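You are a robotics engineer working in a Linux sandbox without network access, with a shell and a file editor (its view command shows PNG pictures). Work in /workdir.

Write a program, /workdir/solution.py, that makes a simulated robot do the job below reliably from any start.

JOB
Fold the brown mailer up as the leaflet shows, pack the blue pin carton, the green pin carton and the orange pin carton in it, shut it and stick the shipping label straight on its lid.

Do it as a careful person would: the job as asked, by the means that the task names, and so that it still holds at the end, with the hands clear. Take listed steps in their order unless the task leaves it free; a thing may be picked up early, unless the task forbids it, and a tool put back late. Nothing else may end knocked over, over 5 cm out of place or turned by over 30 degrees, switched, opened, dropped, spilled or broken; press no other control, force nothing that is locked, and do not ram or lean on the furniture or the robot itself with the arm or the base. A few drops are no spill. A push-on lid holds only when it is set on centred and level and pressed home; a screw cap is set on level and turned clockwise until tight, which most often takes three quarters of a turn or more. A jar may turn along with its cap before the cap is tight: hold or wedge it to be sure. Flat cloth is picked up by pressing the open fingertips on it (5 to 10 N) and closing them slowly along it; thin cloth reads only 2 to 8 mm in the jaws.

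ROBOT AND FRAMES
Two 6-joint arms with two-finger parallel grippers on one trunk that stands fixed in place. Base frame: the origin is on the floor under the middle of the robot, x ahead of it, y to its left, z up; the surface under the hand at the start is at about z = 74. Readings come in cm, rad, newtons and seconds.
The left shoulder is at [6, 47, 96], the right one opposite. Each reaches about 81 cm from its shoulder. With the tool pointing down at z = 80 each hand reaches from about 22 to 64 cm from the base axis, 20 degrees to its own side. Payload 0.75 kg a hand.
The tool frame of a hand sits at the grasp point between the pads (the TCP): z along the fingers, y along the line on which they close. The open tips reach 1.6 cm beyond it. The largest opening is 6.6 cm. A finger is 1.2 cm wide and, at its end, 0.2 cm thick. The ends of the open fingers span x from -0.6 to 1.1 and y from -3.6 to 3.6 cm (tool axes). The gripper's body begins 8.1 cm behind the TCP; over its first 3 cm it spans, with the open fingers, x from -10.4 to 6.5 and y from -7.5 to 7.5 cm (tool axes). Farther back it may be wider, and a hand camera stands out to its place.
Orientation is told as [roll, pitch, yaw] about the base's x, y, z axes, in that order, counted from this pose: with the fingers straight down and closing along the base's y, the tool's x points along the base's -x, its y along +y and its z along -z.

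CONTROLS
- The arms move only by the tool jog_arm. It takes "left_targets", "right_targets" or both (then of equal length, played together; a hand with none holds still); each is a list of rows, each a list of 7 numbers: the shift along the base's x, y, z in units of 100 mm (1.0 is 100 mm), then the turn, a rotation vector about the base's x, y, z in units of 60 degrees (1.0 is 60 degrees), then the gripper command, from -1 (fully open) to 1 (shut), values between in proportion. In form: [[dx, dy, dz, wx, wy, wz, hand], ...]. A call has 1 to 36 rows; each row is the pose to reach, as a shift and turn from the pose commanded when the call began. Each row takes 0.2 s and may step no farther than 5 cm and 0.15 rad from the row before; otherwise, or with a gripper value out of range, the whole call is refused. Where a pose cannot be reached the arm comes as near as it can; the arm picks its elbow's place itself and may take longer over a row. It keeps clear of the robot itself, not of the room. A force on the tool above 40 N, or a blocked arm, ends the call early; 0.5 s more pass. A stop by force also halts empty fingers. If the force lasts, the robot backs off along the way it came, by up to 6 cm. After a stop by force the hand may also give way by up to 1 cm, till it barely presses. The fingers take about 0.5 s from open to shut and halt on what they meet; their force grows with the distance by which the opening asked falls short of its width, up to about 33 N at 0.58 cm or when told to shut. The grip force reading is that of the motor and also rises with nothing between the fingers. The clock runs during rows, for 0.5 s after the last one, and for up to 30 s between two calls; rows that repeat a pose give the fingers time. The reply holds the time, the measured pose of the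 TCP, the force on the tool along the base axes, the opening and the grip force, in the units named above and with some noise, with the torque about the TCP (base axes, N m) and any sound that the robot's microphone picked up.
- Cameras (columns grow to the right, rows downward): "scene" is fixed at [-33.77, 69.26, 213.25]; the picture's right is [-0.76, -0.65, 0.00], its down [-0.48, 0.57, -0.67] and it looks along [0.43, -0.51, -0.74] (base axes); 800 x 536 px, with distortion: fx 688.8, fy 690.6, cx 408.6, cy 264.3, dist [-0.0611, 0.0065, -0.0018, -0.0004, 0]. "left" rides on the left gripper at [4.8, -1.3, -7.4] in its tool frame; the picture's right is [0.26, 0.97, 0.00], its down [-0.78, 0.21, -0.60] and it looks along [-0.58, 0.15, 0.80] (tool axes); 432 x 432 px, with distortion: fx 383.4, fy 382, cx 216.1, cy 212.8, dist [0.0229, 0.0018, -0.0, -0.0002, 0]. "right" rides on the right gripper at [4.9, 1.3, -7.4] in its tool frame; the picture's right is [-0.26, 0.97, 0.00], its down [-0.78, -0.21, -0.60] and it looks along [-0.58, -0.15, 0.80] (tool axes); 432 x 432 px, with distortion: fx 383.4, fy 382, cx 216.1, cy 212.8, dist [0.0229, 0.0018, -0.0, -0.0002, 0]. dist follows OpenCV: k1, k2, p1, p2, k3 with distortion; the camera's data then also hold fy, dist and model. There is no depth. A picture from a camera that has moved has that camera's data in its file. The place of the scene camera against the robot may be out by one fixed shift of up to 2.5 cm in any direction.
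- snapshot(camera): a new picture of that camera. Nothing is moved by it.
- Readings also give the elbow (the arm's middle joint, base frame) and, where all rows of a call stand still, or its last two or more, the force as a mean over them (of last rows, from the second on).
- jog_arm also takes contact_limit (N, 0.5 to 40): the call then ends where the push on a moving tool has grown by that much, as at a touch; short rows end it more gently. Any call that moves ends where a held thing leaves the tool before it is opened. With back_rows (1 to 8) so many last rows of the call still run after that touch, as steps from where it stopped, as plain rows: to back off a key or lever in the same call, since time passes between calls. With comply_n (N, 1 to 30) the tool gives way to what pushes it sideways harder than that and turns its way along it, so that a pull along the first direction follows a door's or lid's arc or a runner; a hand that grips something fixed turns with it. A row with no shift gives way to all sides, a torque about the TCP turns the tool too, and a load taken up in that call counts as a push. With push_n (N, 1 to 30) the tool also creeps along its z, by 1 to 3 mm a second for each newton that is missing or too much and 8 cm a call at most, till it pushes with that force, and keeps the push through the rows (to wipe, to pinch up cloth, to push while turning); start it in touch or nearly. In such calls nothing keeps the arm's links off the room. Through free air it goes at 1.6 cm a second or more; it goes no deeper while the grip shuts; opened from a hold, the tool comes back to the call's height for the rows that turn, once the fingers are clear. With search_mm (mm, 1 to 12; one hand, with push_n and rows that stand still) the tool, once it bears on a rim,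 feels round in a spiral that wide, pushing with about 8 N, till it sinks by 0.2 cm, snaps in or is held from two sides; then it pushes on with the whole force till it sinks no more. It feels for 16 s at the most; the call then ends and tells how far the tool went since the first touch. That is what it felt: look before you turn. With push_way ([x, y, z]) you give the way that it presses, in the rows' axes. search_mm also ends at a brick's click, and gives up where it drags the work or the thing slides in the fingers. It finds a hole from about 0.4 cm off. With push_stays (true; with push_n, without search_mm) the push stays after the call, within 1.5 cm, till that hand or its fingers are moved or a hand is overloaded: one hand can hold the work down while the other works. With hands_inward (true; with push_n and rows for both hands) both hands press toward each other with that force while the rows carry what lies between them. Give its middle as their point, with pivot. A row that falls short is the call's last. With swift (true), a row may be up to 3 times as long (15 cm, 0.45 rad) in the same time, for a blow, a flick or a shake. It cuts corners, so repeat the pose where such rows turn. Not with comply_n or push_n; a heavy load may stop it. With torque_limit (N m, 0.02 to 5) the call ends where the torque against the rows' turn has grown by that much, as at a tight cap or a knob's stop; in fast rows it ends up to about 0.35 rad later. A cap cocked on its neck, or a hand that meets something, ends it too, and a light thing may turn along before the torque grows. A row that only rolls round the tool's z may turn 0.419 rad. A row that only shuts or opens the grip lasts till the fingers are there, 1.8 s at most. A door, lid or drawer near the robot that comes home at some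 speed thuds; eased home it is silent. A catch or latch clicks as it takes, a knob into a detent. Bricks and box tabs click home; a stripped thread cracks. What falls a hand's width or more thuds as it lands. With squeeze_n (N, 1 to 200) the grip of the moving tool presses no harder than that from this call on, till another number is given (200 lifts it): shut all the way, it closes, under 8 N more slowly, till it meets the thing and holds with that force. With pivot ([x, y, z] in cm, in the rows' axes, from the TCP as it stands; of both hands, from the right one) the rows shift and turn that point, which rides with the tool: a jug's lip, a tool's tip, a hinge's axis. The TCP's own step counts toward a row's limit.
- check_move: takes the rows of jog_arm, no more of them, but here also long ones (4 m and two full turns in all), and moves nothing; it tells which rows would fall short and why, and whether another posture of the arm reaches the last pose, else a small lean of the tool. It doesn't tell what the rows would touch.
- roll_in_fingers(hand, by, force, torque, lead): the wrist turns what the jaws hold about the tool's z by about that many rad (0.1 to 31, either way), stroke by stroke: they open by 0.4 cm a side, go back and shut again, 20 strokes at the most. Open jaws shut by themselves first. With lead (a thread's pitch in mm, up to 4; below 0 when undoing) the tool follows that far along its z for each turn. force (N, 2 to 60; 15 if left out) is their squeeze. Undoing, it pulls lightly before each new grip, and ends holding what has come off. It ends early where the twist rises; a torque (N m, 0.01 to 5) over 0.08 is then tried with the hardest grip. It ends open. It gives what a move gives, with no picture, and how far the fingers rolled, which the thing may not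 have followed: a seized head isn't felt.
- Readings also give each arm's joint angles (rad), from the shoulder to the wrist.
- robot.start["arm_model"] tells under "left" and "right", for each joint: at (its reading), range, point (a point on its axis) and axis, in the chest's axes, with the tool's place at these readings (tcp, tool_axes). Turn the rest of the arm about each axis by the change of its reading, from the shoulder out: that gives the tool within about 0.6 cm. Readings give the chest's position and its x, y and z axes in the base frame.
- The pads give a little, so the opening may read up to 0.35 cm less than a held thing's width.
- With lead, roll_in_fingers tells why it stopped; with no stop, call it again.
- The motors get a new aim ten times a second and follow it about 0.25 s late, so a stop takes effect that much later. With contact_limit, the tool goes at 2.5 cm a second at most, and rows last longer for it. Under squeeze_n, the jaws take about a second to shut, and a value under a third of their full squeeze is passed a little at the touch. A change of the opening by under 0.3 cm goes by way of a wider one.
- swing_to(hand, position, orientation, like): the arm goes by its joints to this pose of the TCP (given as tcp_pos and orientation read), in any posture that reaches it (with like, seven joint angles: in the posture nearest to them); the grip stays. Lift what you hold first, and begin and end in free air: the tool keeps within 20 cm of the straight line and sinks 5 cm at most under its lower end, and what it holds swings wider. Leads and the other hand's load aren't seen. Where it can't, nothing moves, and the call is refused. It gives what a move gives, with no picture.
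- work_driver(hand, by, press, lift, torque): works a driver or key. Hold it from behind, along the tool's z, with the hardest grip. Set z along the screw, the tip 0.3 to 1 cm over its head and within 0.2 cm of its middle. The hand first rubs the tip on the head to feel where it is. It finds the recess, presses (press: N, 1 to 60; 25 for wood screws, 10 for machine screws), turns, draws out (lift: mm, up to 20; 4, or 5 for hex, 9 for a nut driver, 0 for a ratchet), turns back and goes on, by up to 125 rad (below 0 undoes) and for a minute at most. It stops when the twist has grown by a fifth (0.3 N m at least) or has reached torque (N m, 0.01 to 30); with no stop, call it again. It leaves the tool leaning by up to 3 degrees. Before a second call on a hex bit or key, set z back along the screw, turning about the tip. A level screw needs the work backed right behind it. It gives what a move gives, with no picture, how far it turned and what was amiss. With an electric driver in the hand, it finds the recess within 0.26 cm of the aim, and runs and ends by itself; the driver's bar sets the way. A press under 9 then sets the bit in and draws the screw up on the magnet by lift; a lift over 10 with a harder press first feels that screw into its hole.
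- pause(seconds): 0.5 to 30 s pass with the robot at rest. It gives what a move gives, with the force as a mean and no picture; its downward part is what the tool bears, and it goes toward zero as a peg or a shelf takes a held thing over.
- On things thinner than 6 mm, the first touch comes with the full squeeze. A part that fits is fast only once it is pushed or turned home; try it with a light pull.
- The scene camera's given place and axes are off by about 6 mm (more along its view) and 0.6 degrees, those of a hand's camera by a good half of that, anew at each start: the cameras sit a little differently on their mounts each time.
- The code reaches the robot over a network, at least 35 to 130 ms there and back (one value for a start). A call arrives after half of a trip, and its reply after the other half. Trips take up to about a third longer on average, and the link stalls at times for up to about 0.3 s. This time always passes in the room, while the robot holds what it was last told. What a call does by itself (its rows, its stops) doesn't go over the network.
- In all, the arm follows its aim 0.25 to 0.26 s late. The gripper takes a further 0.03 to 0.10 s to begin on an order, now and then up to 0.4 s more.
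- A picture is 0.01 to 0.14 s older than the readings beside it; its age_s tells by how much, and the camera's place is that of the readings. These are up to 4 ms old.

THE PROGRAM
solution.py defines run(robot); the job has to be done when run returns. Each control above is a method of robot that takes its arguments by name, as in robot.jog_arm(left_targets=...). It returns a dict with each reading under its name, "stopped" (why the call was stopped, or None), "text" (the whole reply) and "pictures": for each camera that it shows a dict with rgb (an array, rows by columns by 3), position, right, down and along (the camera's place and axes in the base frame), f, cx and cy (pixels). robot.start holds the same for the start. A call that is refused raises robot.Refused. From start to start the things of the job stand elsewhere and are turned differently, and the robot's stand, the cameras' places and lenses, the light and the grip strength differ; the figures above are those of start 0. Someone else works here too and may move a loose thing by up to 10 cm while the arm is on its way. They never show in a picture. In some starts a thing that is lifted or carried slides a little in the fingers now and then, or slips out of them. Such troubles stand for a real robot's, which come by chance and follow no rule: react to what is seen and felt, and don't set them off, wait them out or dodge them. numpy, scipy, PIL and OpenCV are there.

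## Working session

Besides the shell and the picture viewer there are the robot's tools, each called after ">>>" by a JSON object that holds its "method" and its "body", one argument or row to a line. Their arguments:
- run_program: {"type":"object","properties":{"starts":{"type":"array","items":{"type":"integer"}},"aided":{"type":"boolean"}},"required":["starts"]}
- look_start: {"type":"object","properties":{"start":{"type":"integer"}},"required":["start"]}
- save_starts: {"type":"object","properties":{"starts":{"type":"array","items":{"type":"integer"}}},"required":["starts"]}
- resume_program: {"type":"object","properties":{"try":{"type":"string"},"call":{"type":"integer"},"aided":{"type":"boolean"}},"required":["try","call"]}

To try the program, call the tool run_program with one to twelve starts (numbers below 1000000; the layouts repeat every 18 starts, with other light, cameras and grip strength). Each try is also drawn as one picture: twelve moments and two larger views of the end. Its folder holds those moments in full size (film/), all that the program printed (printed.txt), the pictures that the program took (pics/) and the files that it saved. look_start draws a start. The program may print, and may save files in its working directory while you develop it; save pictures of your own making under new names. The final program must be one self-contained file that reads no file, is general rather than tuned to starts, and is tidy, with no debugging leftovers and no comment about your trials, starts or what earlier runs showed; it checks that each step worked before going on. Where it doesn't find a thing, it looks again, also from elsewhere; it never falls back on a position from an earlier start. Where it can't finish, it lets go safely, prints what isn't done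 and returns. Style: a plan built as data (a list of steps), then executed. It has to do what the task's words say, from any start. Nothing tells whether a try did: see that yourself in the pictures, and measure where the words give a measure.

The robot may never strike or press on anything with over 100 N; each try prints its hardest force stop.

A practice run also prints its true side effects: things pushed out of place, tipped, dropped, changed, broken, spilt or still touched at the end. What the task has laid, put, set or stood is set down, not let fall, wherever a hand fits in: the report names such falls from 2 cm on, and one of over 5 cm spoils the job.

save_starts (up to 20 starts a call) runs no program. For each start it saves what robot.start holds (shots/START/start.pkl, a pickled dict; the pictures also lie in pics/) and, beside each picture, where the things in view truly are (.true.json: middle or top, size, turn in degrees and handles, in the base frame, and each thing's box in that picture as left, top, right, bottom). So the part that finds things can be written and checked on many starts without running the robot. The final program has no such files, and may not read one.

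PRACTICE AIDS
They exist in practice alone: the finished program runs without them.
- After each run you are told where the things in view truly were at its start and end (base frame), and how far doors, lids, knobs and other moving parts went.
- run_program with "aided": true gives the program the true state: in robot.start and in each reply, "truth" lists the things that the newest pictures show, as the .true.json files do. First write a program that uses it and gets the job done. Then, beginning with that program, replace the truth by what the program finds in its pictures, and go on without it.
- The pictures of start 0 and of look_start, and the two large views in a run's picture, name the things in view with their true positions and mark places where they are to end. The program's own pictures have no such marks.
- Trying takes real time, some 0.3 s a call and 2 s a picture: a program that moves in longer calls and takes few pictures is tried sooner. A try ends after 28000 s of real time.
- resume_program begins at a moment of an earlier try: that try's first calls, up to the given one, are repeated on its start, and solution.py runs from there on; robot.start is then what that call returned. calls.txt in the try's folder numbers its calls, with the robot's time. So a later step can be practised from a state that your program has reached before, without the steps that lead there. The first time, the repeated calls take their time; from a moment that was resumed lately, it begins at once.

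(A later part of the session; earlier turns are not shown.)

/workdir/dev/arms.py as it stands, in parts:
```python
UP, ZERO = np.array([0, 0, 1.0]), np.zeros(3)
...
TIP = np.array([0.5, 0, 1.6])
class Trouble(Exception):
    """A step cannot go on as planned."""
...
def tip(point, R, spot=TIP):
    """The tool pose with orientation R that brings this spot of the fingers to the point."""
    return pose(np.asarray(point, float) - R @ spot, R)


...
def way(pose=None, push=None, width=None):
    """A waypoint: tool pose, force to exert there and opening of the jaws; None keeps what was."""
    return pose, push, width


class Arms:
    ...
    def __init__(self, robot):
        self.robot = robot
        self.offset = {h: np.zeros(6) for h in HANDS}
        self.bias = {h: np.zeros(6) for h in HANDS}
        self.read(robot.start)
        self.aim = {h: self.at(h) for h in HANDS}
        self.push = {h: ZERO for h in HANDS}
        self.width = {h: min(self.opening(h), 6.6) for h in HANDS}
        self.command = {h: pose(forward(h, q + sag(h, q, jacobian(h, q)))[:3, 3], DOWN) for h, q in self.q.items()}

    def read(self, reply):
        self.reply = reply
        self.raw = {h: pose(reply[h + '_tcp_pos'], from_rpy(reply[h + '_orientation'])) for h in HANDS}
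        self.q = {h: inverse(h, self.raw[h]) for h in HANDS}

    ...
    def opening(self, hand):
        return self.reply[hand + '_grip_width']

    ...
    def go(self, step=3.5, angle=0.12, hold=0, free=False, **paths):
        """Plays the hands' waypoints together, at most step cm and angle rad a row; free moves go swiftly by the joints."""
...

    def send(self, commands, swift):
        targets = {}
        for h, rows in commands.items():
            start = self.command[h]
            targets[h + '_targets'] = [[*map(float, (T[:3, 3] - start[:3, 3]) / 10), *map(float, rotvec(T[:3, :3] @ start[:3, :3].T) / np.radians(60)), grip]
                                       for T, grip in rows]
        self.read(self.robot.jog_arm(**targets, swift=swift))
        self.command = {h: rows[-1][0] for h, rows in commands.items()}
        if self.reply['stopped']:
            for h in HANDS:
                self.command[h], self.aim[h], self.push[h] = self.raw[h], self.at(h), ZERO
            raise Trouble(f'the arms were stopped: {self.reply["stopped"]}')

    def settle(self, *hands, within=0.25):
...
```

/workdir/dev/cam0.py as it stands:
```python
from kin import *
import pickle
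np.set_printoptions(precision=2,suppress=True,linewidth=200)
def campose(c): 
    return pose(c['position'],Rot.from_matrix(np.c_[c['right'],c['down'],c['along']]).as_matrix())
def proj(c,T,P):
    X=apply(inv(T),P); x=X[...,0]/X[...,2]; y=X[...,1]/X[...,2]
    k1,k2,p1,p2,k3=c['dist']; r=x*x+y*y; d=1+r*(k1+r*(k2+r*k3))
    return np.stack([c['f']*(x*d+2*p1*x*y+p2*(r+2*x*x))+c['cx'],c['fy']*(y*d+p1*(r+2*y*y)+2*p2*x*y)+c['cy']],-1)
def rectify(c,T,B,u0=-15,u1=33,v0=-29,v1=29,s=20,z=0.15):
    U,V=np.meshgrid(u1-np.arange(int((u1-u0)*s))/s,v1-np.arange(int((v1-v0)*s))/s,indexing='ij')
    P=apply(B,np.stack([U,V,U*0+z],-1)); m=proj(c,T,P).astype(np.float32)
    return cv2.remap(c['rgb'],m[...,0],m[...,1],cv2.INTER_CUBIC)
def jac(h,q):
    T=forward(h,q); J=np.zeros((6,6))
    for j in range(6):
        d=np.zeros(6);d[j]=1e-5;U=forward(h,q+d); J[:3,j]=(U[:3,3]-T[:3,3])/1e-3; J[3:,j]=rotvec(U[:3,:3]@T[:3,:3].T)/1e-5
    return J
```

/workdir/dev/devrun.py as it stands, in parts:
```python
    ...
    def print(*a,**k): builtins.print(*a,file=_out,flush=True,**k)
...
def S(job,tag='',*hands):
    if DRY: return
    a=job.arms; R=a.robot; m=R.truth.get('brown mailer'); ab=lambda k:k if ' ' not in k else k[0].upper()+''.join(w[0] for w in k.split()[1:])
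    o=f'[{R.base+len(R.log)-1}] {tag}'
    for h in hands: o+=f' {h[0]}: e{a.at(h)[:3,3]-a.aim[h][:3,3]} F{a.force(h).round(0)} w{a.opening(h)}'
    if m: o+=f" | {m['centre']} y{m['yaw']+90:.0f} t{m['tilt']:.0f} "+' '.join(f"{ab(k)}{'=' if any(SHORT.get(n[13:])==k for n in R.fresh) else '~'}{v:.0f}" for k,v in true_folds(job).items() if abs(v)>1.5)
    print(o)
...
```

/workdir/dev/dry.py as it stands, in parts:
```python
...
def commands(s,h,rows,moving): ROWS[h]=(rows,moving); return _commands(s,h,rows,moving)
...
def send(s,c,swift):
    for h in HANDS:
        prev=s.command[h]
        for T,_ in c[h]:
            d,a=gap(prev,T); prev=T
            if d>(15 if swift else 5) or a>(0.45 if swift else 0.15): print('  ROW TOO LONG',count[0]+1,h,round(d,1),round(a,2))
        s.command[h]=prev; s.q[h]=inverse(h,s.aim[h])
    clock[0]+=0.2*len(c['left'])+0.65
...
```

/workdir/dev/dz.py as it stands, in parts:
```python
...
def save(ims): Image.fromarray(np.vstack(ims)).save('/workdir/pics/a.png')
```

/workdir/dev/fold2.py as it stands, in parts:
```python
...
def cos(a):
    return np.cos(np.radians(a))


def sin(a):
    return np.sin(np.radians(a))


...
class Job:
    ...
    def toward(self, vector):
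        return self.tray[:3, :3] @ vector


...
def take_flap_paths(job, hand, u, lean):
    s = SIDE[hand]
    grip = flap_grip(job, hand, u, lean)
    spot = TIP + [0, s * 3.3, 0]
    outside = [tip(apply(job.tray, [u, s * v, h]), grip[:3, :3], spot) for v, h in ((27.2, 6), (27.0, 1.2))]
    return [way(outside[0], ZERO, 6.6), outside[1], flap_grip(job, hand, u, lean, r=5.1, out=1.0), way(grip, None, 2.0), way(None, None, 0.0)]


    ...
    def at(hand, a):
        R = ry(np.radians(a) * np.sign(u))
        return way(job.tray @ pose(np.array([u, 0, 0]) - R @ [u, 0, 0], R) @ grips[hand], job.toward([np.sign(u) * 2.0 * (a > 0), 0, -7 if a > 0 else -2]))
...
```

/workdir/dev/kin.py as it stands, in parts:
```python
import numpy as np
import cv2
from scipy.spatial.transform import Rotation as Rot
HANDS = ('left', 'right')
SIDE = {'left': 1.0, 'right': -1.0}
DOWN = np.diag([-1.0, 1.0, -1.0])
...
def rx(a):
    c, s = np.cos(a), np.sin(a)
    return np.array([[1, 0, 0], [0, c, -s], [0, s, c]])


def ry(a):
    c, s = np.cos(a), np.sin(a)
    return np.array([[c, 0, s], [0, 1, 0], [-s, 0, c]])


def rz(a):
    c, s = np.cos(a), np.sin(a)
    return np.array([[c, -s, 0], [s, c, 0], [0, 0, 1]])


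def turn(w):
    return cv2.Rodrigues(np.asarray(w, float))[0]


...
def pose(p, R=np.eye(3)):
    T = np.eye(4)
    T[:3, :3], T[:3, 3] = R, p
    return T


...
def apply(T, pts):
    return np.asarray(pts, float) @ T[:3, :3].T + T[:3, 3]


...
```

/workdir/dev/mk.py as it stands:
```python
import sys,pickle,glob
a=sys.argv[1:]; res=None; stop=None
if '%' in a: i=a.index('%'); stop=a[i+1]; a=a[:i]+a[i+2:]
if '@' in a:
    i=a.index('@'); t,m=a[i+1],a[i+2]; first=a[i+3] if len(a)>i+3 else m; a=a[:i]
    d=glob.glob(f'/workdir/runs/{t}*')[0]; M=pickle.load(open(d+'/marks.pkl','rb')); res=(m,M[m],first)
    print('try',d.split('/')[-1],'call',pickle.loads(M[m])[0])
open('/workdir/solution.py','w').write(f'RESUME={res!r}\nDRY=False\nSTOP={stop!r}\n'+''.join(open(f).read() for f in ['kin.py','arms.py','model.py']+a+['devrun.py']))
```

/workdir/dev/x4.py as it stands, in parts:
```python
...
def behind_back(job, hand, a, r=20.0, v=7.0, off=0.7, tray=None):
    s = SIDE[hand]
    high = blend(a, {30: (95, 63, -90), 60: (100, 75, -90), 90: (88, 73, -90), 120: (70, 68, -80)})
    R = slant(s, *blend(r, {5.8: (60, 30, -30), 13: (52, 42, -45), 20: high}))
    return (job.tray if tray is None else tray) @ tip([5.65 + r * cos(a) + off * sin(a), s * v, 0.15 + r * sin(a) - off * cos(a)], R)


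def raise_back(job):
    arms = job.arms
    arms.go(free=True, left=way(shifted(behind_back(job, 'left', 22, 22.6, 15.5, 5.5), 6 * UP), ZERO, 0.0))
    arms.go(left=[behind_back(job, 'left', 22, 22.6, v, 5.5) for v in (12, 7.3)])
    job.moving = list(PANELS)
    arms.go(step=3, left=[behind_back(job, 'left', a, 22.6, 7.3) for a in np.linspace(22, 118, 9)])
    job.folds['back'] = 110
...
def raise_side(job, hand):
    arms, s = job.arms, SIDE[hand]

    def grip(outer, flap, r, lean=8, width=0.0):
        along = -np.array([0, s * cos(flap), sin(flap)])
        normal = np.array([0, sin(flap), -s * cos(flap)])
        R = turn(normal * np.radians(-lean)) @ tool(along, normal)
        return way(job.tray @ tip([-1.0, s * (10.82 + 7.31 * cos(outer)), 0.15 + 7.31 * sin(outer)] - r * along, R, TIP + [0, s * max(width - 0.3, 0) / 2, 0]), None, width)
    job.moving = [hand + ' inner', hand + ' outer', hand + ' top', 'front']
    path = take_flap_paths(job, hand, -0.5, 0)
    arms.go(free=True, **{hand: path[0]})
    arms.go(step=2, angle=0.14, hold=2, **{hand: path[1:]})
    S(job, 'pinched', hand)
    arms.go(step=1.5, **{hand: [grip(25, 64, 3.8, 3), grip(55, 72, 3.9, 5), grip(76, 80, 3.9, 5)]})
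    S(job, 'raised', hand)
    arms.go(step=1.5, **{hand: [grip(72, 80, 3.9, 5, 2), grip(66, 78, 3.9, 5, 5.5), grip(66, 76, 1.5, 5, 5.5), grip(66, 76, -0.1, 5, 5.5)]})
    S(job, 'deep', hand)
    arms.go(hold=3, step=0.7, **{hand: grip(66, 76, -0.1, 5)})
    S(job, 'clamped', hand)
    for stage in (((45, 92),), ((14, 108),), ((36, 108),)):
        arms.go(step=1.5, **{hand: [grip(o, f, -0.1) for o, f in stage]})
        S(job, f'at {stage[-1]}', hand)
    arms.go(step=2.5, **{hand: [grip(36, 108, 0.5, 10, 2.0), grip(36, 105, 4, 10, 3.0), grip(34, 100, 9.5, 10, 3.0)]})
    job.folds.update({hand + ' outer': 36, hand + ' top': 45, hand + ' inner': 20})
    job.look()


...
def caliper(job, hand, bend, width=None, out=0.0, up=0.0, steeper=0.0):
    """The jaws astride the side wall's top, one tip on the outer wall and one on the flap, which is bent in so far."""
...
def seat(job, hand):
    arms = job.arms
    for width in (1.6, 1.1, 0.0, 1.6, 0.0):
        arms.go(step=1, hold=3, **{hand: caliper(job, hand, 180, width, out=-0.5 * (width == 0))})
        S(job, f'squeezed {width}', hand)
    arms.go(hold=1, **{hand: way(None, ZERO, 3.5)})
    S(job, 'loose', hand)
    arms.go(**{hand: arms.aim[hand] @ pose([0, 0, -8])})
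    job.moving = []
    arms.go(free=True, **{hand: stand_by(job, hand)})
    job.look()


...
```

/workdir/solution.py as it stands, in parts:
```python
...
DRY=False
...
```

```bash
cd /workdir/dev; python3 - <<'E'
s=open('arms.py').read()
s=s.replace("""        if self.reply['stopped']:
            for h in HANDS:
                self.command[h], self.aim[h], self.push[h] = self.raw[h], self.at(h), ZERO
            raise Trouble(f'the arms were stopped: {self.reply["stopped"]}')
""","""        stop = self.reply['stopped']
        if stop:
            self.command = dict(self.raw)
            if 'left the tool' in stop and not self.carrying and tries:
                row = int(re.search(r'row (\\d+)', stop + ' row 1').group(1))
                return self.send({h: rows[min(row, len(rows)) - 1:] for h, rows in commands.items()}, True, tries - 1)
            for h in HANDS:
                self.aim[h], self.push[h] = self.at(h), ZERO
            raise Trouble(f'the arms were stopped: {stop}')
""").replace("def send(self, commands, swift):","def send(self, commands, swift, tries=3):").replace("        self.robot = robot\n","        self.robot, self.carrying = robot, False\n")
open('arms.py','w').write(s)
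s=open('kin.py').read()
s=s.replace("import numpy as np\n","import re\n\nimport numpy as np\n",1)
open('kin.py','w').write(s)
s=open('x4.py').read()
s=s.replace("tip([-1.0, s * (10.82 + 7.31 * cos(outer))","tip([-3.0, s * (10.82 + 7.31 * cos(outer))").replace("take_flap_paths(job, hand, -0.5, 0)","take_flap_paths(job, hand, -2.5, 0)")
s=s.replace("def grip(outer, flap, r, lean=8, width=0.0)","def grip(outer, flap, r, lean=12, width=0.0)").replace("3.9, 5, 2)","3.9, 8, 2)").replace(", 5, 5.5)",", 12, 5.0)").replace("grip(66, 76, -0.1, 5)","grip(66, 76, -0.1)").replace("3.9, 5)]})","3.9, 8)]})").replace(", 10, 2.0)",", 12, 2.0)").replace(", 10, 3.0)",", 12, 3.0)")
open('x4.py','w').write(s)
E
grep -n "grip(" x4.py | tail -8;  python3 dry.py fold2.py,x1.py,x4.py 3 | tail -12 | cut -c1-200;  python3 mk.py fold2.py x1.py x4.py @ 035 raise_side_right
```

```text
101:    arms.go(step=1, hold=8, left=[way(wall_grip(goal, 'left', 90), -5 * UP), wall_grip(goal, 'left', 104)])
104:    arms.go(step=1, left=wall_grip(goal, 'left', 90))
156:    def grip(outer, flap, r, lean=12, width=0.0):
166:    arms.go(step=1.5, **{hand: [grip(25, 64, 3.8, 3), grip(55, 72, 3.9, 5), grip(76, 80, 3.9, 8)]})
168:    arms.go(step=1.5, **{hand: [grip(72, 80, 3.9, 8, 2), grip(66, 78, 3.9, 12, 5.0), grip(66, 76, 1.5, 12, 5.0), grip(66, 76, -0.1, 12, 5.0)]})
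170:    arms.go(hold=3, step=0.7, **{hand: grip(66, 76, -0.1)})
173:        arms.go(step=1.5, **{hand: [grip(o, f, -0.1) for o, f in stage]})
175:    arms.go(step=2.5, **{hand: [grip(36, 108, 0.5, 12, 2.0), grip(36, 105, 4, 12, 3.0), grip(34, 100, 9.5, 12, 3.0)]})
  #40 line 684 ear n=6: [r front 0.0 finger@0] [r right back ear 0.7 finger@1]
== push_lid ('right',) 89 # 41
== raise_side ('right',) 98 # 43
  #45 line 712 raise_side n=9: [r feeder 0.3 rail@2]
  #50 line 721 raise_side n=3: [r right wing 0.6 stub@2] [r right front ear 0.6 rail@2]
  #51 line 721 raise_side n=2: [r right wing 0.7 stub@0]
== roll_side ('right',) 114 # 52
  #58 line 748 roll_side n=2: [r right front ear 0.6 finger@1]
== seat ('right',) 124 # 58
  #59 line 757 seat n=5: [r right front ear 0.4 finger@1]
== leave ('left',) 135 # 66
end 137.54999999999998
try 035_start7 call 90
```

```bash
cd /workdir/dev; sed -i 's/tip(\[-3.0, s \* (10.82/tip([-3.5, s * (10.82/; s/take_flap_paths(job, hand, -2.5, 0)/take_flap_paths(job, hand, -3.0, 0)/' x4.py; python3 mk.py fold2.py x1.py x4.py @ 035 raise_side_right
```

```text
try 035_start7 call 90
```

>>> {"method": "resume_program", "body": {
  "try": "035_start7",
  "call": 90,
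  "aided": true
}}

```text
start 7: the program ran to its end; ended at 206 s after 30 calls; force stops 0; side effects: none; picture: runs/038_start7/film.png
truly, at the start (base frame, cm): brown mailer middle [34.5, -1.0, 74.1], turned -88.0 degrees; blue pin carton middle [51.0, 28.6, 74.8], turned -180.0 degrees; brown mailer inside top [34.9, -1.0, 74.3], turned -88.0 degrees; green pin carton middle [52.8, 21.8, 74.8], turned -9.0 degrees; orange pin carton middle [55.2, 35.8, 74.8], turned -17.0 degrees; shipping label middle [43.1, -52.7, 81.5], turned -108.0 degrees; brown mailer right outer wall middle [35.1, -15.5, 74.1], turned to -0.0 degrees (shut 90.0, open 0.0); brown mailer left inner wall middle [33.7, 21.4, 74.1], turned to 0.0 degrees (shut 90.0, open 0.0); brown mailer right front ear middle [25.8, -14.4, 74.1], turned to -0.0 degrees (shut 90.0, open 0.0); brown mailer left wall top middle [33.8, 17.5, 74.1], turned to 0.0 degrees (shut 90.0, open 0.0); brown mailer right wall top middle [35.2, -19.5, 74.1], turned to 0.0 degrees (shut 90.0, open 0.0); brown mailer front wall middle [25.2, -1.4, 74.1], turned to -0.0 degrees (shut 90.0, open 0.0); brown mailer right back ear middle [44.2, -13.7, 74.1], turned to 0.0 degrees (shut 90.0, open 0.0); brown mailer left outer wall middle [34.0, 13.5, 74.1], turned to -0.0 degrees (shut 90.0, open 0.0); brown mailer back wall middle [43.8, -0.7, 74.1], turned to -0.0 degrees (shut 90.0, open 0.0); brown mailer left back ear middle [43.2, 12.3, 74.1], turned to 0.0 degrees (shut 90.0, open 0.0)
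truly, at the end (base frame, cm): brown mailer middle [44.8, 3.4, 74.1], turned -89.0 degrees; blue pin carton middle [34.3, 48.1, 74.8], turned -90.0 degrees; brown mailer inside top [45.2, 3.4, 74.3], turned -89.0 degrees; green pin carton middle [26.4, 47.9, 74.8], turned 90.0 degrees; orange pin carton middle [42.4, 48.6, 74.8], turned -91.0 degrees; shipping label middle [43.1, -52.7, 81.5], turned -108.0 degrees; brown mailer left front ear middle [36.8, 16.3, 76.9], turned to 0.1 degrees (shut 90.0, open 0.0); brown mailer front wall middle [36.9, 3.3, 77.0], turned to 51.9 degrees (shut 90.0, open 0.0); brown mailer left lid wing middle [52.2, 15.9, 86.7], turned to 0.1 degrees (shut 90.0, open 0.0); brown mailer right wall top middle [45.1, -12.1, 80.1], turned to 40.7 degrees (shut 90.0, open 0.0); brown mailer lid middle [52.4, 3.5, 86.8], turned to 0.5 degrees (shut 90.0, open 0.0); brown mailer left outer wall middle [44.6, 17.9, 74.1], turned to -0.0 degrees (shut 90.0, open 0.0); brown mailer right inner wall middle [45.0, -8.8, 81.9], turned to 65.7 degrees (shut 90.0, open 0.0); brown mailer left back ear middle [51.5, 16.4, 77.5], turned to -17.4 degrees (shut 90.0, open 0.0); brown mailer right front ear middle [39.1, -7.4, 78.5], turned to 84.4 degrees (shut 90.0, open 0.0); brown mailer back wall middle [51.0, 3.5, 77.8], turned to 80.9 degrees (shut 90.0, open 0.0)
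truly, parts that move: brown mailer right outer wall turns from 90 (shut) to 0 (open) degrees: -0 at the start, -0 to 90.3 on the way, 51 at the end; brown mailer left inner wall turns from 90 (shut) to 0 (open) degrees: 0 at the start, 0 to 29.2 on the way, 29.2 at the end; brown mailer right front ear turns from 90 (shut) to 0 (open) degrees: -0 at the start, -0 to 90 on the way, 84.4 at the end; brown mailer left wall top turns from 90 (shut) to 0 (open) degrees: 0 at the start, 0 to 0.5 on the way, 0.5 at the end; brown mailer right wall top turns from 90 (shut) to 0 (open) degrees: 0 at the start, 0 to 75.1 on the way, 40.7 at the end; brown mailer front wall turns from 90 (shut) to 0 (open) degrees: -0 at the start, -0 to 92.4 on the way, 51.9 at the end; brown mailer right back ear turns from 90 (shut) to 0 (open) degrees: 0 at the start, 0 to 0 on the way, 0 at the end; brown mailer left outer wall turns from 90 (shut) to 0 (open) degrees: -0 at the start, -0 to 0.8 on the way, -0 at the end
```

```bash
cd /workdir; cat $(ls -d runs/* | tail -1)/out.txt | cut -c1-220 | sed 's/ l: e.*w0\.[0-9]* |/ |/'
```

```text
== raise_side_right call 90 t 160.7
[92] pinched r: e[-0.02  0.27 -0.17] F[-3. -1.  1.] w0.21 | [41.9, 3.1, 74.1] y-1 t0 front=92 back=91 Li~29 Lbe=-17 Ro=3 Ri=54 Rfe=84 Rbe~81
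[93] raised r: e[-0.3   0.06 -0.75] F[-2. -5. -4.] w0.21 | [41.9, 3.1, 74.3] y-1 t1 front=92 back=86 Li~29 Lbe=-17 Ro=74 Ri=10 Rfe=89 Rbe~81
[94] deep r: e[ 0.36 -0.07  0.58] F[-3. -7. 10.] w5.1 | [41.9, 3.1, 74.1] y-1 t0 front=92 back=84 Li~29 Lbe=-17 Ro=65 Ri=35 Rfe=89 Rbe~81
[95] clamped r: e[ 0.25 -0.04  0.22] F[2. 0. 2.] w0.25 | [41.9, 3.1, 74.1] y-1 t0 front=92 back=84 Li~29 Lbe=-17 Ro=66 Ri=14 Rfe=89 Rbe~81
[96] at (45, 92) r: e[ 0.18 -0.13  0.08] F[-4. -5.  4.] w0.29 | [41.9, 3.1, 74.1] y-1 t0 front=92 back=84 Li~29 Lbe=-17 Ro=44 Ri=24 Rfe=88 Rbe~81
[97] at (14, 108) r: e[ 0.16 -0.01 -0.08] F[-2. -5.  3.] w0.29 | [41.9, 3.1, 74.1] y-1 t0 front=92 back=84 Li~29 Lbe=-17 Ro=12 Ri=25 Rfe=87 Rbe~81
[98] at (36, 108) r: e[ 0.15 -0.19 -0.31] F[ 1. -2. -0.] w0.29 | [41.9, 3.1, 74.1] y-1 t0 front=92 back=84 Li~29 Lbe=-17 Ro=31 Ri=24 Rfe=88 Rbe~81
[100] look | [41.9, 3.1, 74.1] y-1 t0 front=92 back=84 Li~29 Lbe=-17 Ro=33 Rt=37 Ri=30 Rfe=88 Rbe~81
== roll_side_right call 100 t 178.1
[102] near r: e[-0.01 -0.07 -0.37] F[-1. -2. -2.] w6.59 | [42.1, 3.3, 74.2] y0 t0 front=92 back=82 Li~29 Lbe=-17 Ro=68 Rt=44 Ri=34 Rfe=89 Rbe~81
[103] bend 65 r: e[ 0.22 -0.09 -0.24] F[-3. -4.  2.] w5.69 | [42.1, 3.3, 74.2] y0 t0 front=92 back=82 Li~29 Lbe=-17 Ro=86 Rt=39 Ri=35 Rfe=89 Rbe~81
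[104] bend 95 r: e[-0.06 -0.01 -0.09] F[-3. -4.  2.] w5.46 | [42.1, 3.3, 74.1] y0 t0 front=92 back=82 Li~29 Lbe=-17 Ro=87 Rt=53 Ri=45 Rfe=89 Rbe~81
[105] bend 130 r: e[-0.    0.09  0.06] F[-4. -4.  2.] w3.63 | [42.2, 3.3, 74.1] y1 t0 front=91 back=82 Li~29 Lbe=-17 Ro=89 Rt=69 Ri=63 Rfe=90 Rbe~81
[106] bend 160 r: e[-0.33  0.31  0.01] F[-5. -5.  5.] w1.99 | [42.3, 3.4, 74.1] y1 t0 front=91 back=82 Li~29 Lbe=-17 Ro=90 Rt=75 Ri=85 Rfe=90 Rbe~81
== seat_right call 106 t 189.5
   ! 107 ['stopped in row 4 (right hand): the held thing left the tool; the commanded pose is now the measured one']
   ! 108 ['stopped in row 2 (right hand): the held thing left the tool; the commanded pose is now the measured one']
[109] squeezed 1.6 r: e[-0.18  0.4   0.28] F[-2. -4. -3.] w1.49 | [42.5, 3.5, 74.2] y2 t0 front=91 back=83 Li~29 Lbe=-17 Ro=90 Rt=71 Ri=98 Rfe=90 Rbe~81
   ! 110 ['stopped in row 4 (right hand): the held thing left the tool; the commanded pose is now the measured one']
[111] squeezed 1.1 r: e[-0.14  0.41  0.31] F[ 1.  3. -4.] w1.03 | [42.5, 3.5, 74.2] y2 t0 front=91 back=83 Li~29 Lbe=-17 Ro=90 Rt=64 Ri=113 Rfe=90 Rbe~81
[112] squeezed 0.0 r: e[-0.09  0.42  0.35] F[-1.  2.  0.] w0.86 | [42.6, 3.6, 74.2] y2 t0 front=91 back=83 Li~29 Lbe=-17 Ro=90 Rt=65 Ri=115 Rfe=90 Rbe~81
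[113] squeezed 1.6 r: e[0.05 0.42 0.69] F[-4. -5.  0.] w1.66 | [42.5, 3.6, 74.2] y2 t0 front=91 back=83 Li~29 Lbe=-17 Ro=89 Rt=60 Ri=103 Rfe=90 Rbe~81
[114] squeezed 0.0 r: e[0.3  0.54 0.69] F[1. 4. 2.] w0.86 | [42.7, 3.7, 74.1] y2 t0 front=91 back=83 Li~29 Lbe=-17 Ro=90 Rt=63 Ri=117 Rfe=90 Rbe~81
[115] loose r: e[0.29 0.57 0.65] F[ 1.  2. -0.] w3.49 | [42.6, 3.7, 74.1] y2 t0 front=91 back=83 Li~29 Lbe=-17 Ro=88 Rt=56 Ri=94 Rfe=89 Rbe~81
[118] look | [42.5, 3.6, 74.1] y2 t0 front=91 back=83 Li=29 Lbe=-17 Ro~51 Rt~41 Ri=66 Rfe~88 Rbe~81
== leave_left call 118 t 203.2
[120] look | [44.8, 3.4, 74.1] y1 t0 front=52 back=81 Li~29 Lbe=-17 Ro~51 Rt~41 Ri~66 Rfe=84 Rbe~81
== end call 120 t 205.8
```

```bash
cd /workdir/dev; python3 - <<'E'
s=open('x4.py').read()
a=s.index("    for width in (1.6, 1.1, 0.0, 1.6, 0.0):")
b=s.index("    arms.go(hold=1, **{hand: way(None, ZERO, 3.5)})")
s=s[:a]+"""    arms.go(step=1, hold=3, **{hand: caliper(job, hand, 180, 0.0, out=-0.5)})
    S(job, 'squeezed', hand)
    for w, down in ((0.78, 12), (0.78, 22), (0.78, 30), (0.9, 30)):
        arms.go(hold=2, **{hand: way(arms.at(hand), -down * UP, w)})
        S(job, f'drag {w} {down} grip {arms.reply.get(hand + "_grip_force") if not DRY else 0}', hand)
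"""+s[b:]
open('x4.py','w').write(s)
E
python3 mk.py fold2.py x1.py x4.py @ 038 seat_right
```

```text
try 038_start7 call 106
```

>>> {"method": "resume_program", "body": {
  "try": "038_start7",
  "call": 106,
  "aided": true
}}

```text
start 7: the program ran to its end; ended at 204 s after 11 calls; force stops 0; side effects: none; picture: runs/039_start7/film.png
truly, at the start (base frame, cm): brown mailer middle [34.5, -1.0, 74.1], turned -88.0 degrees; blue pin carton middle [51.0, 28.6, 74.8], turned -180.0 degrees; brown mailer inside top [34.9, -1.0, 74.3], turned -88.0 degrees; green pin carton middle [52.8, 21.8, 74.8], turned -9.0 degrees; orange pin carton middle [55.2, 35.8, 74.8], turned -17.0 degrees; shipping label middle [43.1, -52.7, 81.5], turned -108.0 degrees; brown mailer right outer wall middle [35.1, -15.5, 74.1], turned to -0.0 degrees (shut 90.0, open 0.0); brown mailer left inner wall middle [33.7, 21.4, 74.1], turned to 0.0 degrees (shut 90.0, open 0.0); brown mailer right front ear middle [25.8, -14.4, 74.1], turned to -0.0 degrees (shut 90.0, open 0.0); brown mailer left wall top middle [33.8, 17.5, 74.1], turned to 0.0 degrees (shut 90.0, open 0.0); brown mailer right wall top middle [35.2, -19.5, 74.1], turned to 0.0 degrees (shut 90.0, open 0.0); brown mailer front wall middle [25.2, -1.4, 74.1], turned to -0.0 degrees (shut 90.0, open 0.0); brown mailer right back ear middle [44.2, -13.7, 74.1], turned to 0.0 degrees (shut 90.0, open 0.0); brown mailer left outer wall middle [34.0, 13.5, 74.1], turned to -0.0 degrees (shut 90.0, open 0.0); brown mailer back wall middle [43.8, -0.7, 74.1], turned to -0.0 degrees (shut 90.0, open 0.0); brown mailer left back ear middle [43.2, 12.3, 74.1], turned to 0.0 degrees (shut 90.0,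 open 0.0)
truly, at the end (base frame, cm): brown mailer middle [44.3, 3.4, 74.1], turned -90.0 degrees; blue pin carton middle [34.3, 48.1, 74.8], turned -90.0 degrees; brown mailer inside top [44.7, 3.4, 74.3], turned -90.0 degrees; green pin carton middle [26.4, 47.9, 74.8], turned 90.0 degrees; orange pin carton middle [42.4, 48.6, 74.8], turned -91.0 degrees; shipping label middle [43.1, -52.7, 81.5], turned -108.0 degrees; brown mailer left front ear middle [36.4, 16.4, 76.9], turned to 0.1 degrees (shut 90.0, open 0.0); brown mailer front wall middle [36.4, 3.4, 77.0], turned to 51.9 degrees (shut 90.0, open 0.0); brown mailer right wall top middle [44.4, -12.1, 80.1], turned to 41.7 degrees (shut 90.0, open 0.0); brown mailer left lid wing middle [51.8, 15.9, 86.7], turned to 0.1 degrees (shut 90.0, open 0.0); brown mailer left outer wall middle [44.2, 17.9, 74.1], turned to -0.0 degrees (shut 90.0, open 0.0); brown mailer right inner wall middle [44.4, -9.0, 82.3], turned to 57.1 degrees (shut 90.0, open 0.0); brown mailer lid middle [51.9, 3.5, 86.8], turned to 0.6 degrees (shut 90.0, open 0.0); brown mailer left back ear middle [51.2, 16.4, 77.5], turned to -17.4 degrees (shut 90.0, open 0.0); brown mailer left wall top middle [44.2, 21.9, 74.2], turned to 0.5 degrees (shut 90.0, open 0.0); brown mailer back wall middle [50.5, 3.5, 77.8], turned to 80.9 degrees (shut 90.0, open 0.0)
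truly, parts that move: brown mailer right outer wall turns from 90 (shut) to 0 (open) degrees: -0 at the start, -0 to 90.3 on the way, 50.1 at the end; brown mailer left inner wall turns from 90 (shut) to 0 (open) degrees: 0 at the start, 0 to 29.2 on the way, 29.2 at the end; brown mailer right front ear turns from 90 (shut) to 0 (open) degrees: -0 at the start, -0 to 90 on the way, 84.3 at the end; brown mailer left wall top turns from 90 (shut) to 0 (open) degrees: 0 at the start, 0 to 0.5 on the way, 0.5 at the end; brown mailer right wall top turns from 90 (shut) to 0 (open) degrees: 0 at the start, 0 to 41.7 on the way, 41.7 at the end; brown mailer front wall turns from 90 (shut) to 0 (open) degrees: -0 at the start, -0 to 92.4 on the way, 51.9 at the end; brown mailer right back ear turns from 90 (shut) to 0 (open) degrees: 0 at the start, 0 to 0 on the way, 0 at the end; brown mailer left outer wall turns from 90 (shut) to 0 (open) degrees: -0 at the start, -0 to 0.8 on the way, -0 at the end
```

```bash
cd /workdir; cat $(ls -d runs/* | tail -1)/out.txt | cut -c1-220 | sed 's/ l: e.*w0\.[0-9]* |/ |/'
```

```text
== seat_right call 106 t 189.5
[107] squeezed r: e[-0.55  0.56  0.05] F[-6. -5.  4.] w1.32 | [42.4, 3.5, 74.1] y2 t0 front=91 back=83 Li~29 Lbe=-17 Ro=90 Rt~75 Ri=95 Rfe=90 Rbe~81
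[108] drag 0.78 12 grip 20.3 r: e[ 0.03 -0.03  0.01] F[ 1. -1. 16.] w1.32 | [42.4, 3.5, 74.1] y2 t0 front=91 back=83 Li~29 Lbe=-17 Ro=90 Rt~75 Ri=96 Rfe=90 Rbe~81
[109] drag 0.78 22 grip 20.1 r: e[ 0.02 -0.02  0.01] F[ 1.  0. 25.] w1.28 | [42.4, 3.5, 74.1] y2 t0 front=91 back=83 Li~29 Lbe=-17 Ro=90 Rt~75 Ri=97 Rfe=90 Rbe~81
[110] drag 0.78 30 grip 19.6 r: e[ 0.03 -0.04 -0.04] F[ 0.  0. 32.] w1.28 | [42.4, 3.5, 74.1] y2 t0 front=91 back=83 Li~29 Lbe=-17 Ro=90 Rt~75 Ri=98 Rfe=90 Rbe~81
[111] drag 0.9 30 grip 12.5 r: e[-0.1  -0.04 -0.41] F[ 2.  3. 22.] w1.3 | [42.4, 3.5, 74.1] y2 t0 front=91 back=83 Li~29 Lbe=-17 Ro=90 Rt~75 Ri=99 Rfe=90 Rbe~81
[112] loose r: e[-0.15  0.31 -0.27] F[ 0.  2. -2.] w3.51 | [42.3, 3.3, 74.2] y1 t0 front=91 back=83 Li~29 Lbe=-17 Ro=88 Rt~75 Ri=87 Rfe=89 Rbe~81
[115] look | [42.2, 3.3, 74.2] y1 t0 front=91 back=83 Li=29 Lbe=-17 Ro~51 Rt~75 Ri=57 Rfe~88 Rbe~81
== leave_left call 115 t 201.0
[117] look | [44.3, 3.4, 74.1] y0 t0 front=52 back=81 Li~29 Lbe=-17 Ro=50 Rt~75 Ri~57 Rfe=84 Rbe~81
== end call 117 t 203.6
```

```bash
cd /workdir; sed -n 1,30p dev/outline.py | cut -c1-260; python3 - <<'E'
import json,glob
for f in sorted(glob.glob('/workdir/shots/7/**/*.true.json',recursive=True))[:1]:
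    d=json.load(open(f)); print(f)
    for t in (d if isinstance(d,list) else d.get('things',d)): print({k:v for k,v in t.items() if k!='box'})
E
ls shots/7 shots/7/pics; ls runs/039*/ runs/039*/film | head -40
```

```text
from cam0 import *
from scipy.optimize import least_squares
from scipy.ndimage import map_coordinates, gaussian_filter
from PIL import Image
half=[(-12.95,0),(-12.95,10.55),(-12.75,10.55),(-12.75,13.3),(-11.3,15.75),(-6.3,15.75),(-5.8,15.75),(-5.8,18.13),(-5.35,18.13),(-5.35,26.0),(5.35,26.0),(5.35,18.13),(5.8,18.13),(5.8,15.75),(11.3,15.75),(12.75,13.3),(12.75,10.55),(13.2,10.2),(13.8,11.9),(15.4,
poly=np.array(half+[(u,-v) for u,v in half[::-1][1:-1]])
def samples(poly,step=0.4):
    P=[];N=[]
    for a,b in zip(poly,np.roll(poly,-1,0)):
        L=np.linalg.norm(b-a)
        if L<1: continue
        d=(b-a)/L
        for t in np.arange(0.3,L-0.29,step): P.append(a+d*t);N.append([-d[1],d[0]])
    return np.array(P),np.array(N)
P,N=samples(poly)
for su in(1,-1):
  for sv in(1,-1):
    sl=np.array([(1.8,10.0),(4.15,10.0),(4.15,10.45),(1.8,10.45)])*[su,sv]
    if su*sv<0: sl=sl[::-1]
    p,n=samples(sl,0.2); P=np.r_[P,p]; N=np.r_[N,n]
P=np.c_[P,P[:,0]*0+0.15];N=np.c_[N,N[:,0]*0]
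def fit(c,B):
    T0=campose(c); im=gaussian_filter(c['rgb'].astype(float),(0.7,0.7,0)); x=np.zeros(6)
    TT=lambda x: pose(T0[:3,3]+x[:3],turn(x[3:]/57.3)@T0[:3,:3])
    W=apply(B,P);W2=apply(B,P+0.1*N)
    for rad in (25,15,8,4,3,2):
        a=proj(c,TT(x),W); n=proj(c,TT(x),W2)-a; t=proj(c,TT(x),apply(B,P+0.1*np.cross(N,[0,0,1])))-a
        m=np.c_[-t[:,1],t[:,0]]; m/=np.linalg.norm(m,axis=1)[:,None]; n=m*np.sign((m*n).sum(1))[:,None]
        ok=(a>3).all(1)&(a<[im.shape[1]-4,im.shape[0]-4]).all(1)
        s=np.arange(-rad-2,rad+2.01,0.25); Q=a[:,None]+s[None,:,None]*n[:,None]
/workdir/shots/7/pics/000_left.true.json
{'name': 'brown mailer', 'centre': [34.5, -1.0, 74.1], 'size': [21.6, 11.3, 0.3], 'yaw': -88.0, 'tilt': 0, 'foot_top_z': [74.0, 74.3]}
{'name': 'blue pin carton', 'centre': [51.0, 28.6, 74.8], 'size': [15.6, 3.0, 1.6], 'yaw': -180.0, 'tilt': 0, 'foot_top_z': [74.0, 75.6]}
{'name': 'brown mailer inside', 'top': [34.9, -1.0, 74.3], 'size': [17.2, 8.6], 'yaw': -88.0}
{'name': 'green pin carton', 'centre': [52.8, 21.8, 74.8], 'size': [15.6, 3.0, 1.6], 'yaw': -9.0, 'tilt': 0, 'foot_top_z': [74.0, 75.6]}
{'name': 'orange pin carton', 'centre': [55.2, 35.8, 74.8], 'size': [15.6, 3.0, 1.6], 'yaw': -17.0, 'tilt': 0, 'foot_top_z': [74.0, 75.6]}
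{'name': 'shipping label', 'centre': [43.1, -52.7, 81.5], 'size': [7.6, 11.4, 0.0], 'yaw': -108.0, 'tilt': 0, 'foot_top_z': [81.4, 81.6]}
{'name': 'brown mailer right outer wall', 'centre': [35.1, -15.5, 74.1], 'moves': 'turns', 'axis': [-1.0, -0.04, 0.0], 'pivot': [34.9, -11.8, 74.1], 'now': -0.0, 'shut_open': [90.0, 0.0]}
{'name': 'brown mailer left inner wall', 'centre': [33.7, 21.4, 74.1], 'handles': [[33.6, 24.2, 74.1]], 'moves': 'turns', 'axis': [1.0, 0.04, 0.0], 'pivot': [33.8, 17.8, 74.1], 'now': 0.0, 'shut_open': [90.0, 0.0]}
{'name': 'brown mailer right front ear', 'centre': [25.8, -14.4, 74.1], 'handles': [[26.3, -16.3, 74.1]], 'moves': 'turns', 'axis': [-1.0, -0.04, 0.0], 'pivot': [25.5, -11.8, 74.1], 'now': -0.0, 'shut_open': [90.0, 0.0]}
{'name': 'brown mailer left wall top', 'centre': [33.8, 17.5, 74.1], 'moves': 'turns', 'axis': [1.0, 0.04, 0.0], 'pivot': [33.8, 17.1, 74.1], 'now': 0.0, 'shut_open': [90.0, 0.0]}
{'name': 'brown mailer right wall top', 'centre': [35.2, -19.5, 74.1], 'moves': 'turns', 'axis': [-1.0, -0.04, 0.0], 'pivot': [35.2, -19.1, 74.1], 'now': 0.0, 'shut_open': [90.0, 0.0]}
{'name': 'brown mailer front wall', 'centre': [25.2, -1.4, 74.1], 'moves': 'turns', 'axis': [-0.04, 1.0, 0.0], 'pivot': [28.9, -1.2, 74.1], 'now': -0.0, 'shut_open': [90.0, 0.0]}
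{'name': 'brown mailer right back ear', 'centre': [44.2, -13.7, 74.1], 'handles': [[43.8, -15.6, 74.1]], 'moves': 'turns', 'axis': [-1.0, -0.04, 0.0], 'pivot': [44.3, -11.1, 74.1], 'now': 0.0, 'shut_open': [90.0, 0.0]}
{'name': 'brown mailer left outer wall', 'centre': [34.0, 13.5, 74.1], 'moves': 'turns', 'axis': [1.0, 0.04, 0.0], 'pivot': [34.1, 9.8, 74.1], 'now': -0.0, 'shut_open': [90.0, 0.0]}
{'name': 'brown mailer back wall', 'centre': [43.8, -0.7, 74.1], 'moves': 'turns', 'axis': [0.04, -1.0, 0.0], 'pivot': [40.2, -0.8, 74.1], 'now': -0.0, 'shut_open': [90.0, 0.0]}
{'name': 'brown mailer left back ear', 'centre': [43.2, 12.3, 74.1], 'handles': [[42.7, 14.2, 74.1]], 'moves': 'turns', 'axis': [1.0, 0.04, 0.0], 'pivot': [43.5, 9.8, 74.1], 'now': 0.0, 'shut_open': [90.0, 0.0]}
shots/7:
pics
start.pkl

shots/7/pics:
000_left.json
000_left.png
000_left.true.json
000_right.json
000_right.png
000_right.true.json
000_scene.json
000_scene.png
000_scene.true.json
runs/039_start7/:
calls.txt
film
film.png
log.pkl
marks.pkl
out.txt
pics
printed.txt
solution.py

runs/039_start7/film:
00_161s.png
01_171s.png
02_171s.png
03_180s.png
04_190s.png
05_190s.png
06_200s.png
07_200s.png
08_201s.png
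09_204s.png
10_204s.png
11_204s.png
```

View /workdir/shots/7/pics/000_left.png

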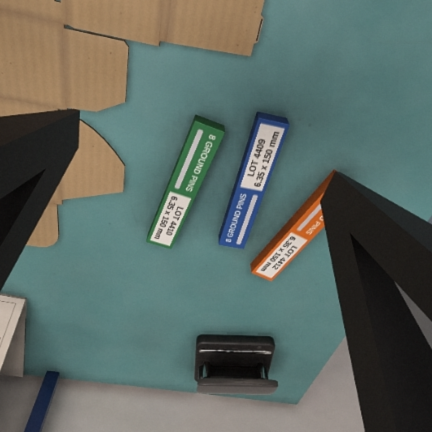

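```bash
cd /workdir; python3 - <<'E'
import json,glob,numpy as np,cv2,sys
sys.path.insert(0,'dev')
from kin import *
from PIL import Image
best=[]
for f in glob.glob('shots/*/pics/000_[lr]*.true.json'):
    d=json.load(open(f)); d=d if isinstance(d,list) else d['things']
    m=[t for t in d if t['name']=='brown mailer']
    if not m: continue
    m=m[0]; c=json.load(open(f.replace('.true','')))
    B=pose([m['centre'][0],m['centre'][1],74],rz(np.radians(m['yaw']+90)))
    for s in(1,-1):
        P=apply(B,[[0,s*10.2,0.3]])[0]-c['position']; x,y,z=P@c['right'],P@c['down'],P@c['along']
        u,v=c['cx']+c['f']*x/z,c['cy']+c['f']*y/z
        if 130<u<300 and 40<v<350: best.append((z,f,s,B,c))
best.sort(key=lambda b:b[0]); ims=[]
for z,f,s,B,c in best[:3]:
    im=np.array(Image.open(f.replace('.true.json','.png')).convert('RGB'))
    uu,vv=np.meshgrid(np.arange(-7,7,0.02),np.arange(8,13,0.02))
    P=apply(B,np.stack([uu,s*vv,0*uu+0.3],-1))-c['position']; zz=P@c['along']
    ims.append(cv2.remap(im,(c['cx']+c['f']*(P@c['right'])/zz).astype('f4'),(c['cy']+c['f']*(P@c['down'])/zz).astype('f4'),cv2.INTER_CUBIC)); print(z,f,s)
Image.fromarray(np.vstack(ims)).save('/tmp/a.png')
E
```

```text
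26.57758980425636 shots/17/pics/000_right.true.json -1
32.0420355872121 shots/6/pics/000_right.true.json -1
33.15101405756252 shots/10/pics/000_right.true.json -1
```

View /tmp/a.png

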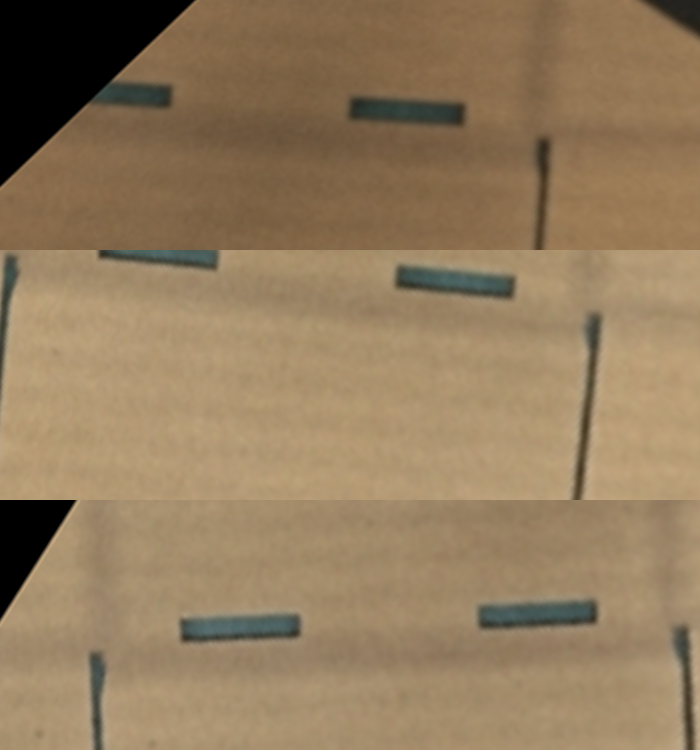

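```bash
cd /workdir/dev; python3 - <<'E'
s=open('x4.py').read()
a=s.index("    arms.go(step=1, hold=3, **{hand: caliper(job, hand, 180, 0.0, out=-0.5)})")
b=s.index("    arms.go(hold=1, **{hand: way(None, ZERO, 3.5)})")
s=s[:a]+"""    arms.go(step=1, hold=3, **{hand: caliper(job, hand, 180, 0.0, out=-0.5)})
    S(job, 'squeezed', hand)
    start, s = arms.at(hand), SIDE[hand]
    corner = apply(start, TIP + [0, s * arms.opening(hand) / 2, -3.1])
    for roll in (8, 16, 24):
        R = turn(job.toward(U) * s * np.radians(roll))
        width = (0.9 + 2.8 * sin(roll)) / cos(roll)
        T = pose(corner - R @ corner, R) @ start @ pose([0, s * (arms.opening(hand) * 0 + 0.5 - width / 2), 0])
        arms.go(angle=0.05, hold=1, **{hand: way(T, -14 * UP, 0.0)})
        S(job, f'roll {roll} grip {arms.reply.get(hand + "_grip_force") if not DRY else 0}', hand)
"""+s[b:]
open('x4.py','w').write(s)
E
python3 mk.py fold2.py x1.py x4.py @ 036 seat_right
```

```text
try 036_start7 call 101
```

>>> {"method": "resume_program", "body": {
  "try": "036_start7",
  "call": 101,
  "aided": true
}}

```text
start 7: the program ran to its end; ended at 194 s after 10 calls; force stops 0; side effects: none; picture: runs/040_start7/film.png
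truly, at the start (base frame, cm): brown mailer middle [34.5, -1.0, 74.1], turned -88.0 degrees; blue pin carton middle [51.0, 28.6, 74.8], turned -180.0 degrees; brown mailer inside top [34.9, -1.0, 74.3], turned -88.0 degrees; green pin carton middle [52.8, 21.8, 74.8], turned -9.0 degrees; orange pin carton middle [55.2, 35.8, 74.8], turned -17.0 degrees; shipping label middle [43.1, -52.7, 81.5], turned -108.0 degrees; brown mailer right outer wall middle [35.1, -15.5, 74.1], turned to -0.0 degrees (shut 90.0, open 0.0); brown mailer left inner wall middle [33.7, 21.4, 74.1], turned to 0.0 degrees (shut 90.0, open 0.0); brown mailer right front ear middle [25.8, -14.4, 74.1], turned to -0.0 degrees (shut 90.0, open 0.0); brown mailer left wall top middle [33.8, 17.5, 74.1], turned to 0.0 degrees (shut 90.0, open 0.0); brown mailer right wall top middle [35.2, -19.5, 74.1], turned to 0.0 degrees (shut 90.0, open 0.0); brown mailer front wall middle [25.2, -1.4, 74.1], turned to -0.0 degrees (shut 90.0, open 0.0); brown mailer right back ear middle [44.2, -13.7, 74.1], turned to 0.0 degrees (shut 90.0, open 0.0); brown mailer left outer wall middle [34.0, 13.5, 74.1], turned to -0.0 degrees (shut 90.0, open 0.0); brown mailer back wall middle [43.8, -0.7, 74.1], turned to -0.0 degrees (shut 90.0, open 0.0); brown mailer left back ear middle [43.2, 12.3, 74.1], turned to 0.0 degrees (shut 90.0, open 0.0)
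truly, at the end (base frame, cm): brown mailer middle [44.1, 3.4, 74.1], turned -90.0 degrees; blue pin carton middle [34.3, 48.1, 74.8], turned -90.0 degrees; brown mailer inside top [44.5, 3.4, 74.3], turned -90.0 degrees; green pin carton middle [26.4, 47.9, 74.8], turned 90.0 degrees; orange pin carton middle [42.4, 48.6, 74.8], turned -91.0 degrees; shipping label middle [43.1, -52.7, 81.5], turned -108.0 degrees; brown mailer left front ear middle [36.3, 16.4, 76.9], turned to 0.1 degrees (shut 90.0, open 0.0); brown mailer front wall middle [36.2, 3.4, 77.0], turned to 51.9 degrees (shut 90.0, open 0.0); brown mailer left lid wing middle [51.8, 15.8, 86.7], turned to 0.1 degrees (shut 90.0, open 0.0); brown mailer right wall top middle [44.1, -12.1, 80.1], turned to 30.3 degrees (shut 90.0, open 0.0); brown mailer left outer wall middle [44.1, 17.9, 74.1], turned to -0.0 degrees (shut 90.0, open 0.0); brown mailer lid middle [51.8, 3.4, 86.8], turned to 0.2 degrees (shut 90.0, open 0.0); brown mailer right inner wall middle [44.1, -9.0, 82.1], turned to 72.5 degrees (shut 90.0, open 0.0); brown mailer left back ear middle [51.1, 16.3, 77.5], turned to -17.4 degrees (shut 90.0, open 0.0); brown mailer left wall top middle [44.1, 21.9, 74.2], turned to 0.5 degrees (shut 90.0, open 0.0); brown mailer back wall middle [50.4, 3.4, 77.8], turned to 81.0 degrees (shut 90.0, open 0.0)
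truly, parts that move: brown mailer right outer wall turns from 90 (shut) to 0 (open) degrees: -0 at the start, -0 to 90.4 on the way, 79.6 at the end; brown mailer left inner wall turns from 90 (shut) to 0 (open) degrees: 0 at the start, 0 to 29.2 on the way, 29.2 at the end; brown mailer right front ear turns from 90 (shut) to 0 (open) degrees: -0 at the start, -0 to 90.1 on the way, 84.3 at the end; brown mailer left wall top turns from 90 (shut) to 0 (open) degrees: 0 at the start, 0 to 0.5 on the way, 0.5 at the end; brown mailer right wall top turns from 90 (shut) to 0 (open) degrees: 0 at the start, 0 to 30.3 on the way, 30.3 at the end; brown mailer front wall turns from 90 (shut) to 0 (open) degrees: -0 at the start, -0 to 92.4 on the way, 51.9 at the end; brown mailer right back ear turns from 90 (shut) to 0 (open) degrees: 0 at the start, 0 to 0 on the way, 0 at the end; brown mailer left outer wall turns from 90 (shut) to 0 (open) degrees: -0 at the start, -0 to 0.9 on the way, -0 at the end
```

```bash
cd /workdir; cat $(ls -d runs/* | tail -1)/out.txt | cut -c1-220 | sed 's/ l: e.*w0\.[0-9]* |/ |/'
```

```text
== seat_right call 101 t 181.2
[102] squeezed r: e[-0.65  0.53 -0.08] F[-5. -5.  4.] w1.36 | [42.3, 3.4, 74.1] y1 t0 front=91 back=83 Li~29 Lbe=-17 Ro=90 Rt~20 Ri=128 Rfe=90 Rbe~90
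[103] roll 8 grip 20.1 r: e[ 0.02 -0.09 -0.05] F[-4. -9. 18.] w0.99 | [42.3, 3.4, 74.1] y1 t0 front=91 back=84 Li~29 Lbe=-17 Ro=90 Rt~20 Ri=123 Rfe=90 Rbe~90
[104] roll 16 grip 19.7 r: e[ 0.14 -0.08  0.08] F[ -5. -11.  19.] w1.26 | [42.4, 3.4, 74.2] y2 t0 front=91 back=84 Li~29 Lbe=-17 Ro=90 Rt~20 Ri=121 Rfe=90 Rbe~90
[105] roll 24 grip 20.1 r: e[ 0.3  -0.02  0.41] F[ -6. -14.  22.] w1.57 | [42.5, 3.6, 74.4] y2 t2 front=91 back=84 Li~29 Lbe=-17 Ro=90 Rt~20 Ri=121 Rfe=90 Rbe~90
[106] loose r: e[0.82 0.   0.83] F[ 1. -0.  4.] w3.36 | [42.5, 3.6, 74.2] y3 t0 front=90 back=84 Li~29 Lbe=-17 Ro=90 Rt~20 Ri=118 Rfe=90 Rbe~90
[109] look | [41.5, 2.7, 74.1] y-2 t0 front=92 back=83 Li=29 Lbe=-17 Ro~80 Rt~20 Ri=73 Rfe~89 Rbe~90
== leave_left call 109 t 191.5
[111] look | [44.1, 3.4, 74.1] y0 t0 front=52 back=81 Li~29 Lbe=-17 Ro~80 Rt~20 Ri=72 Rfe=84 Rbe~90
== end call 111 t 193.9
```

```bash
cd /workdir/dev; python3 - <<'E'
s=open('x4.py').read()
a=s.index("    arms.go(step=1, hold=3, **{hand: caliper(job, hand, 180, 0.0, out=-0.5)})")
b=s.index("    arms.go(hold=1, **{hand: way(None, ZERO, 3.5)})")
s=s[:a]+"""    s = SIDE[hand]

    def jaws(roll, width, down=0.0, depth=4.0):
        R = rx(s * np.radians(roll)) @ ry(-np.radians(25)) @ DOWN
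        apart = max(width, (0.9 + 1.8 * sin(abs(roll))) / cos(roll))
        return way(job.tray @ tip([-0.3, s * 10.75, 7.5 - depth + 1.7], R, TIP + [0, s * apart / 2, -1.8]), -down * UP, width)
    for roll, width, down in ((10, 3.0, 0), (12, 0, 0), (0, 0, 0), (10, 0, 14), (20, 0, 14)):
        arms.go(step=1, angle=0.05, hold=2, **{hand: jaws(roll, width, down)})
        S(job, f'roll {roll} {width}', hand)
    arms.go(hold=1, **{hand: way(None, ZERO, 3.5)})
    arms.go(**{hand: jaws(0, 3.5)})
"""+s[b:]
open('x4.py','w').write(s)
E
python3 mk.py fold2.py x1.py x4.py @ 038 seat_right
```

```text
try 038_start7 call 106
```

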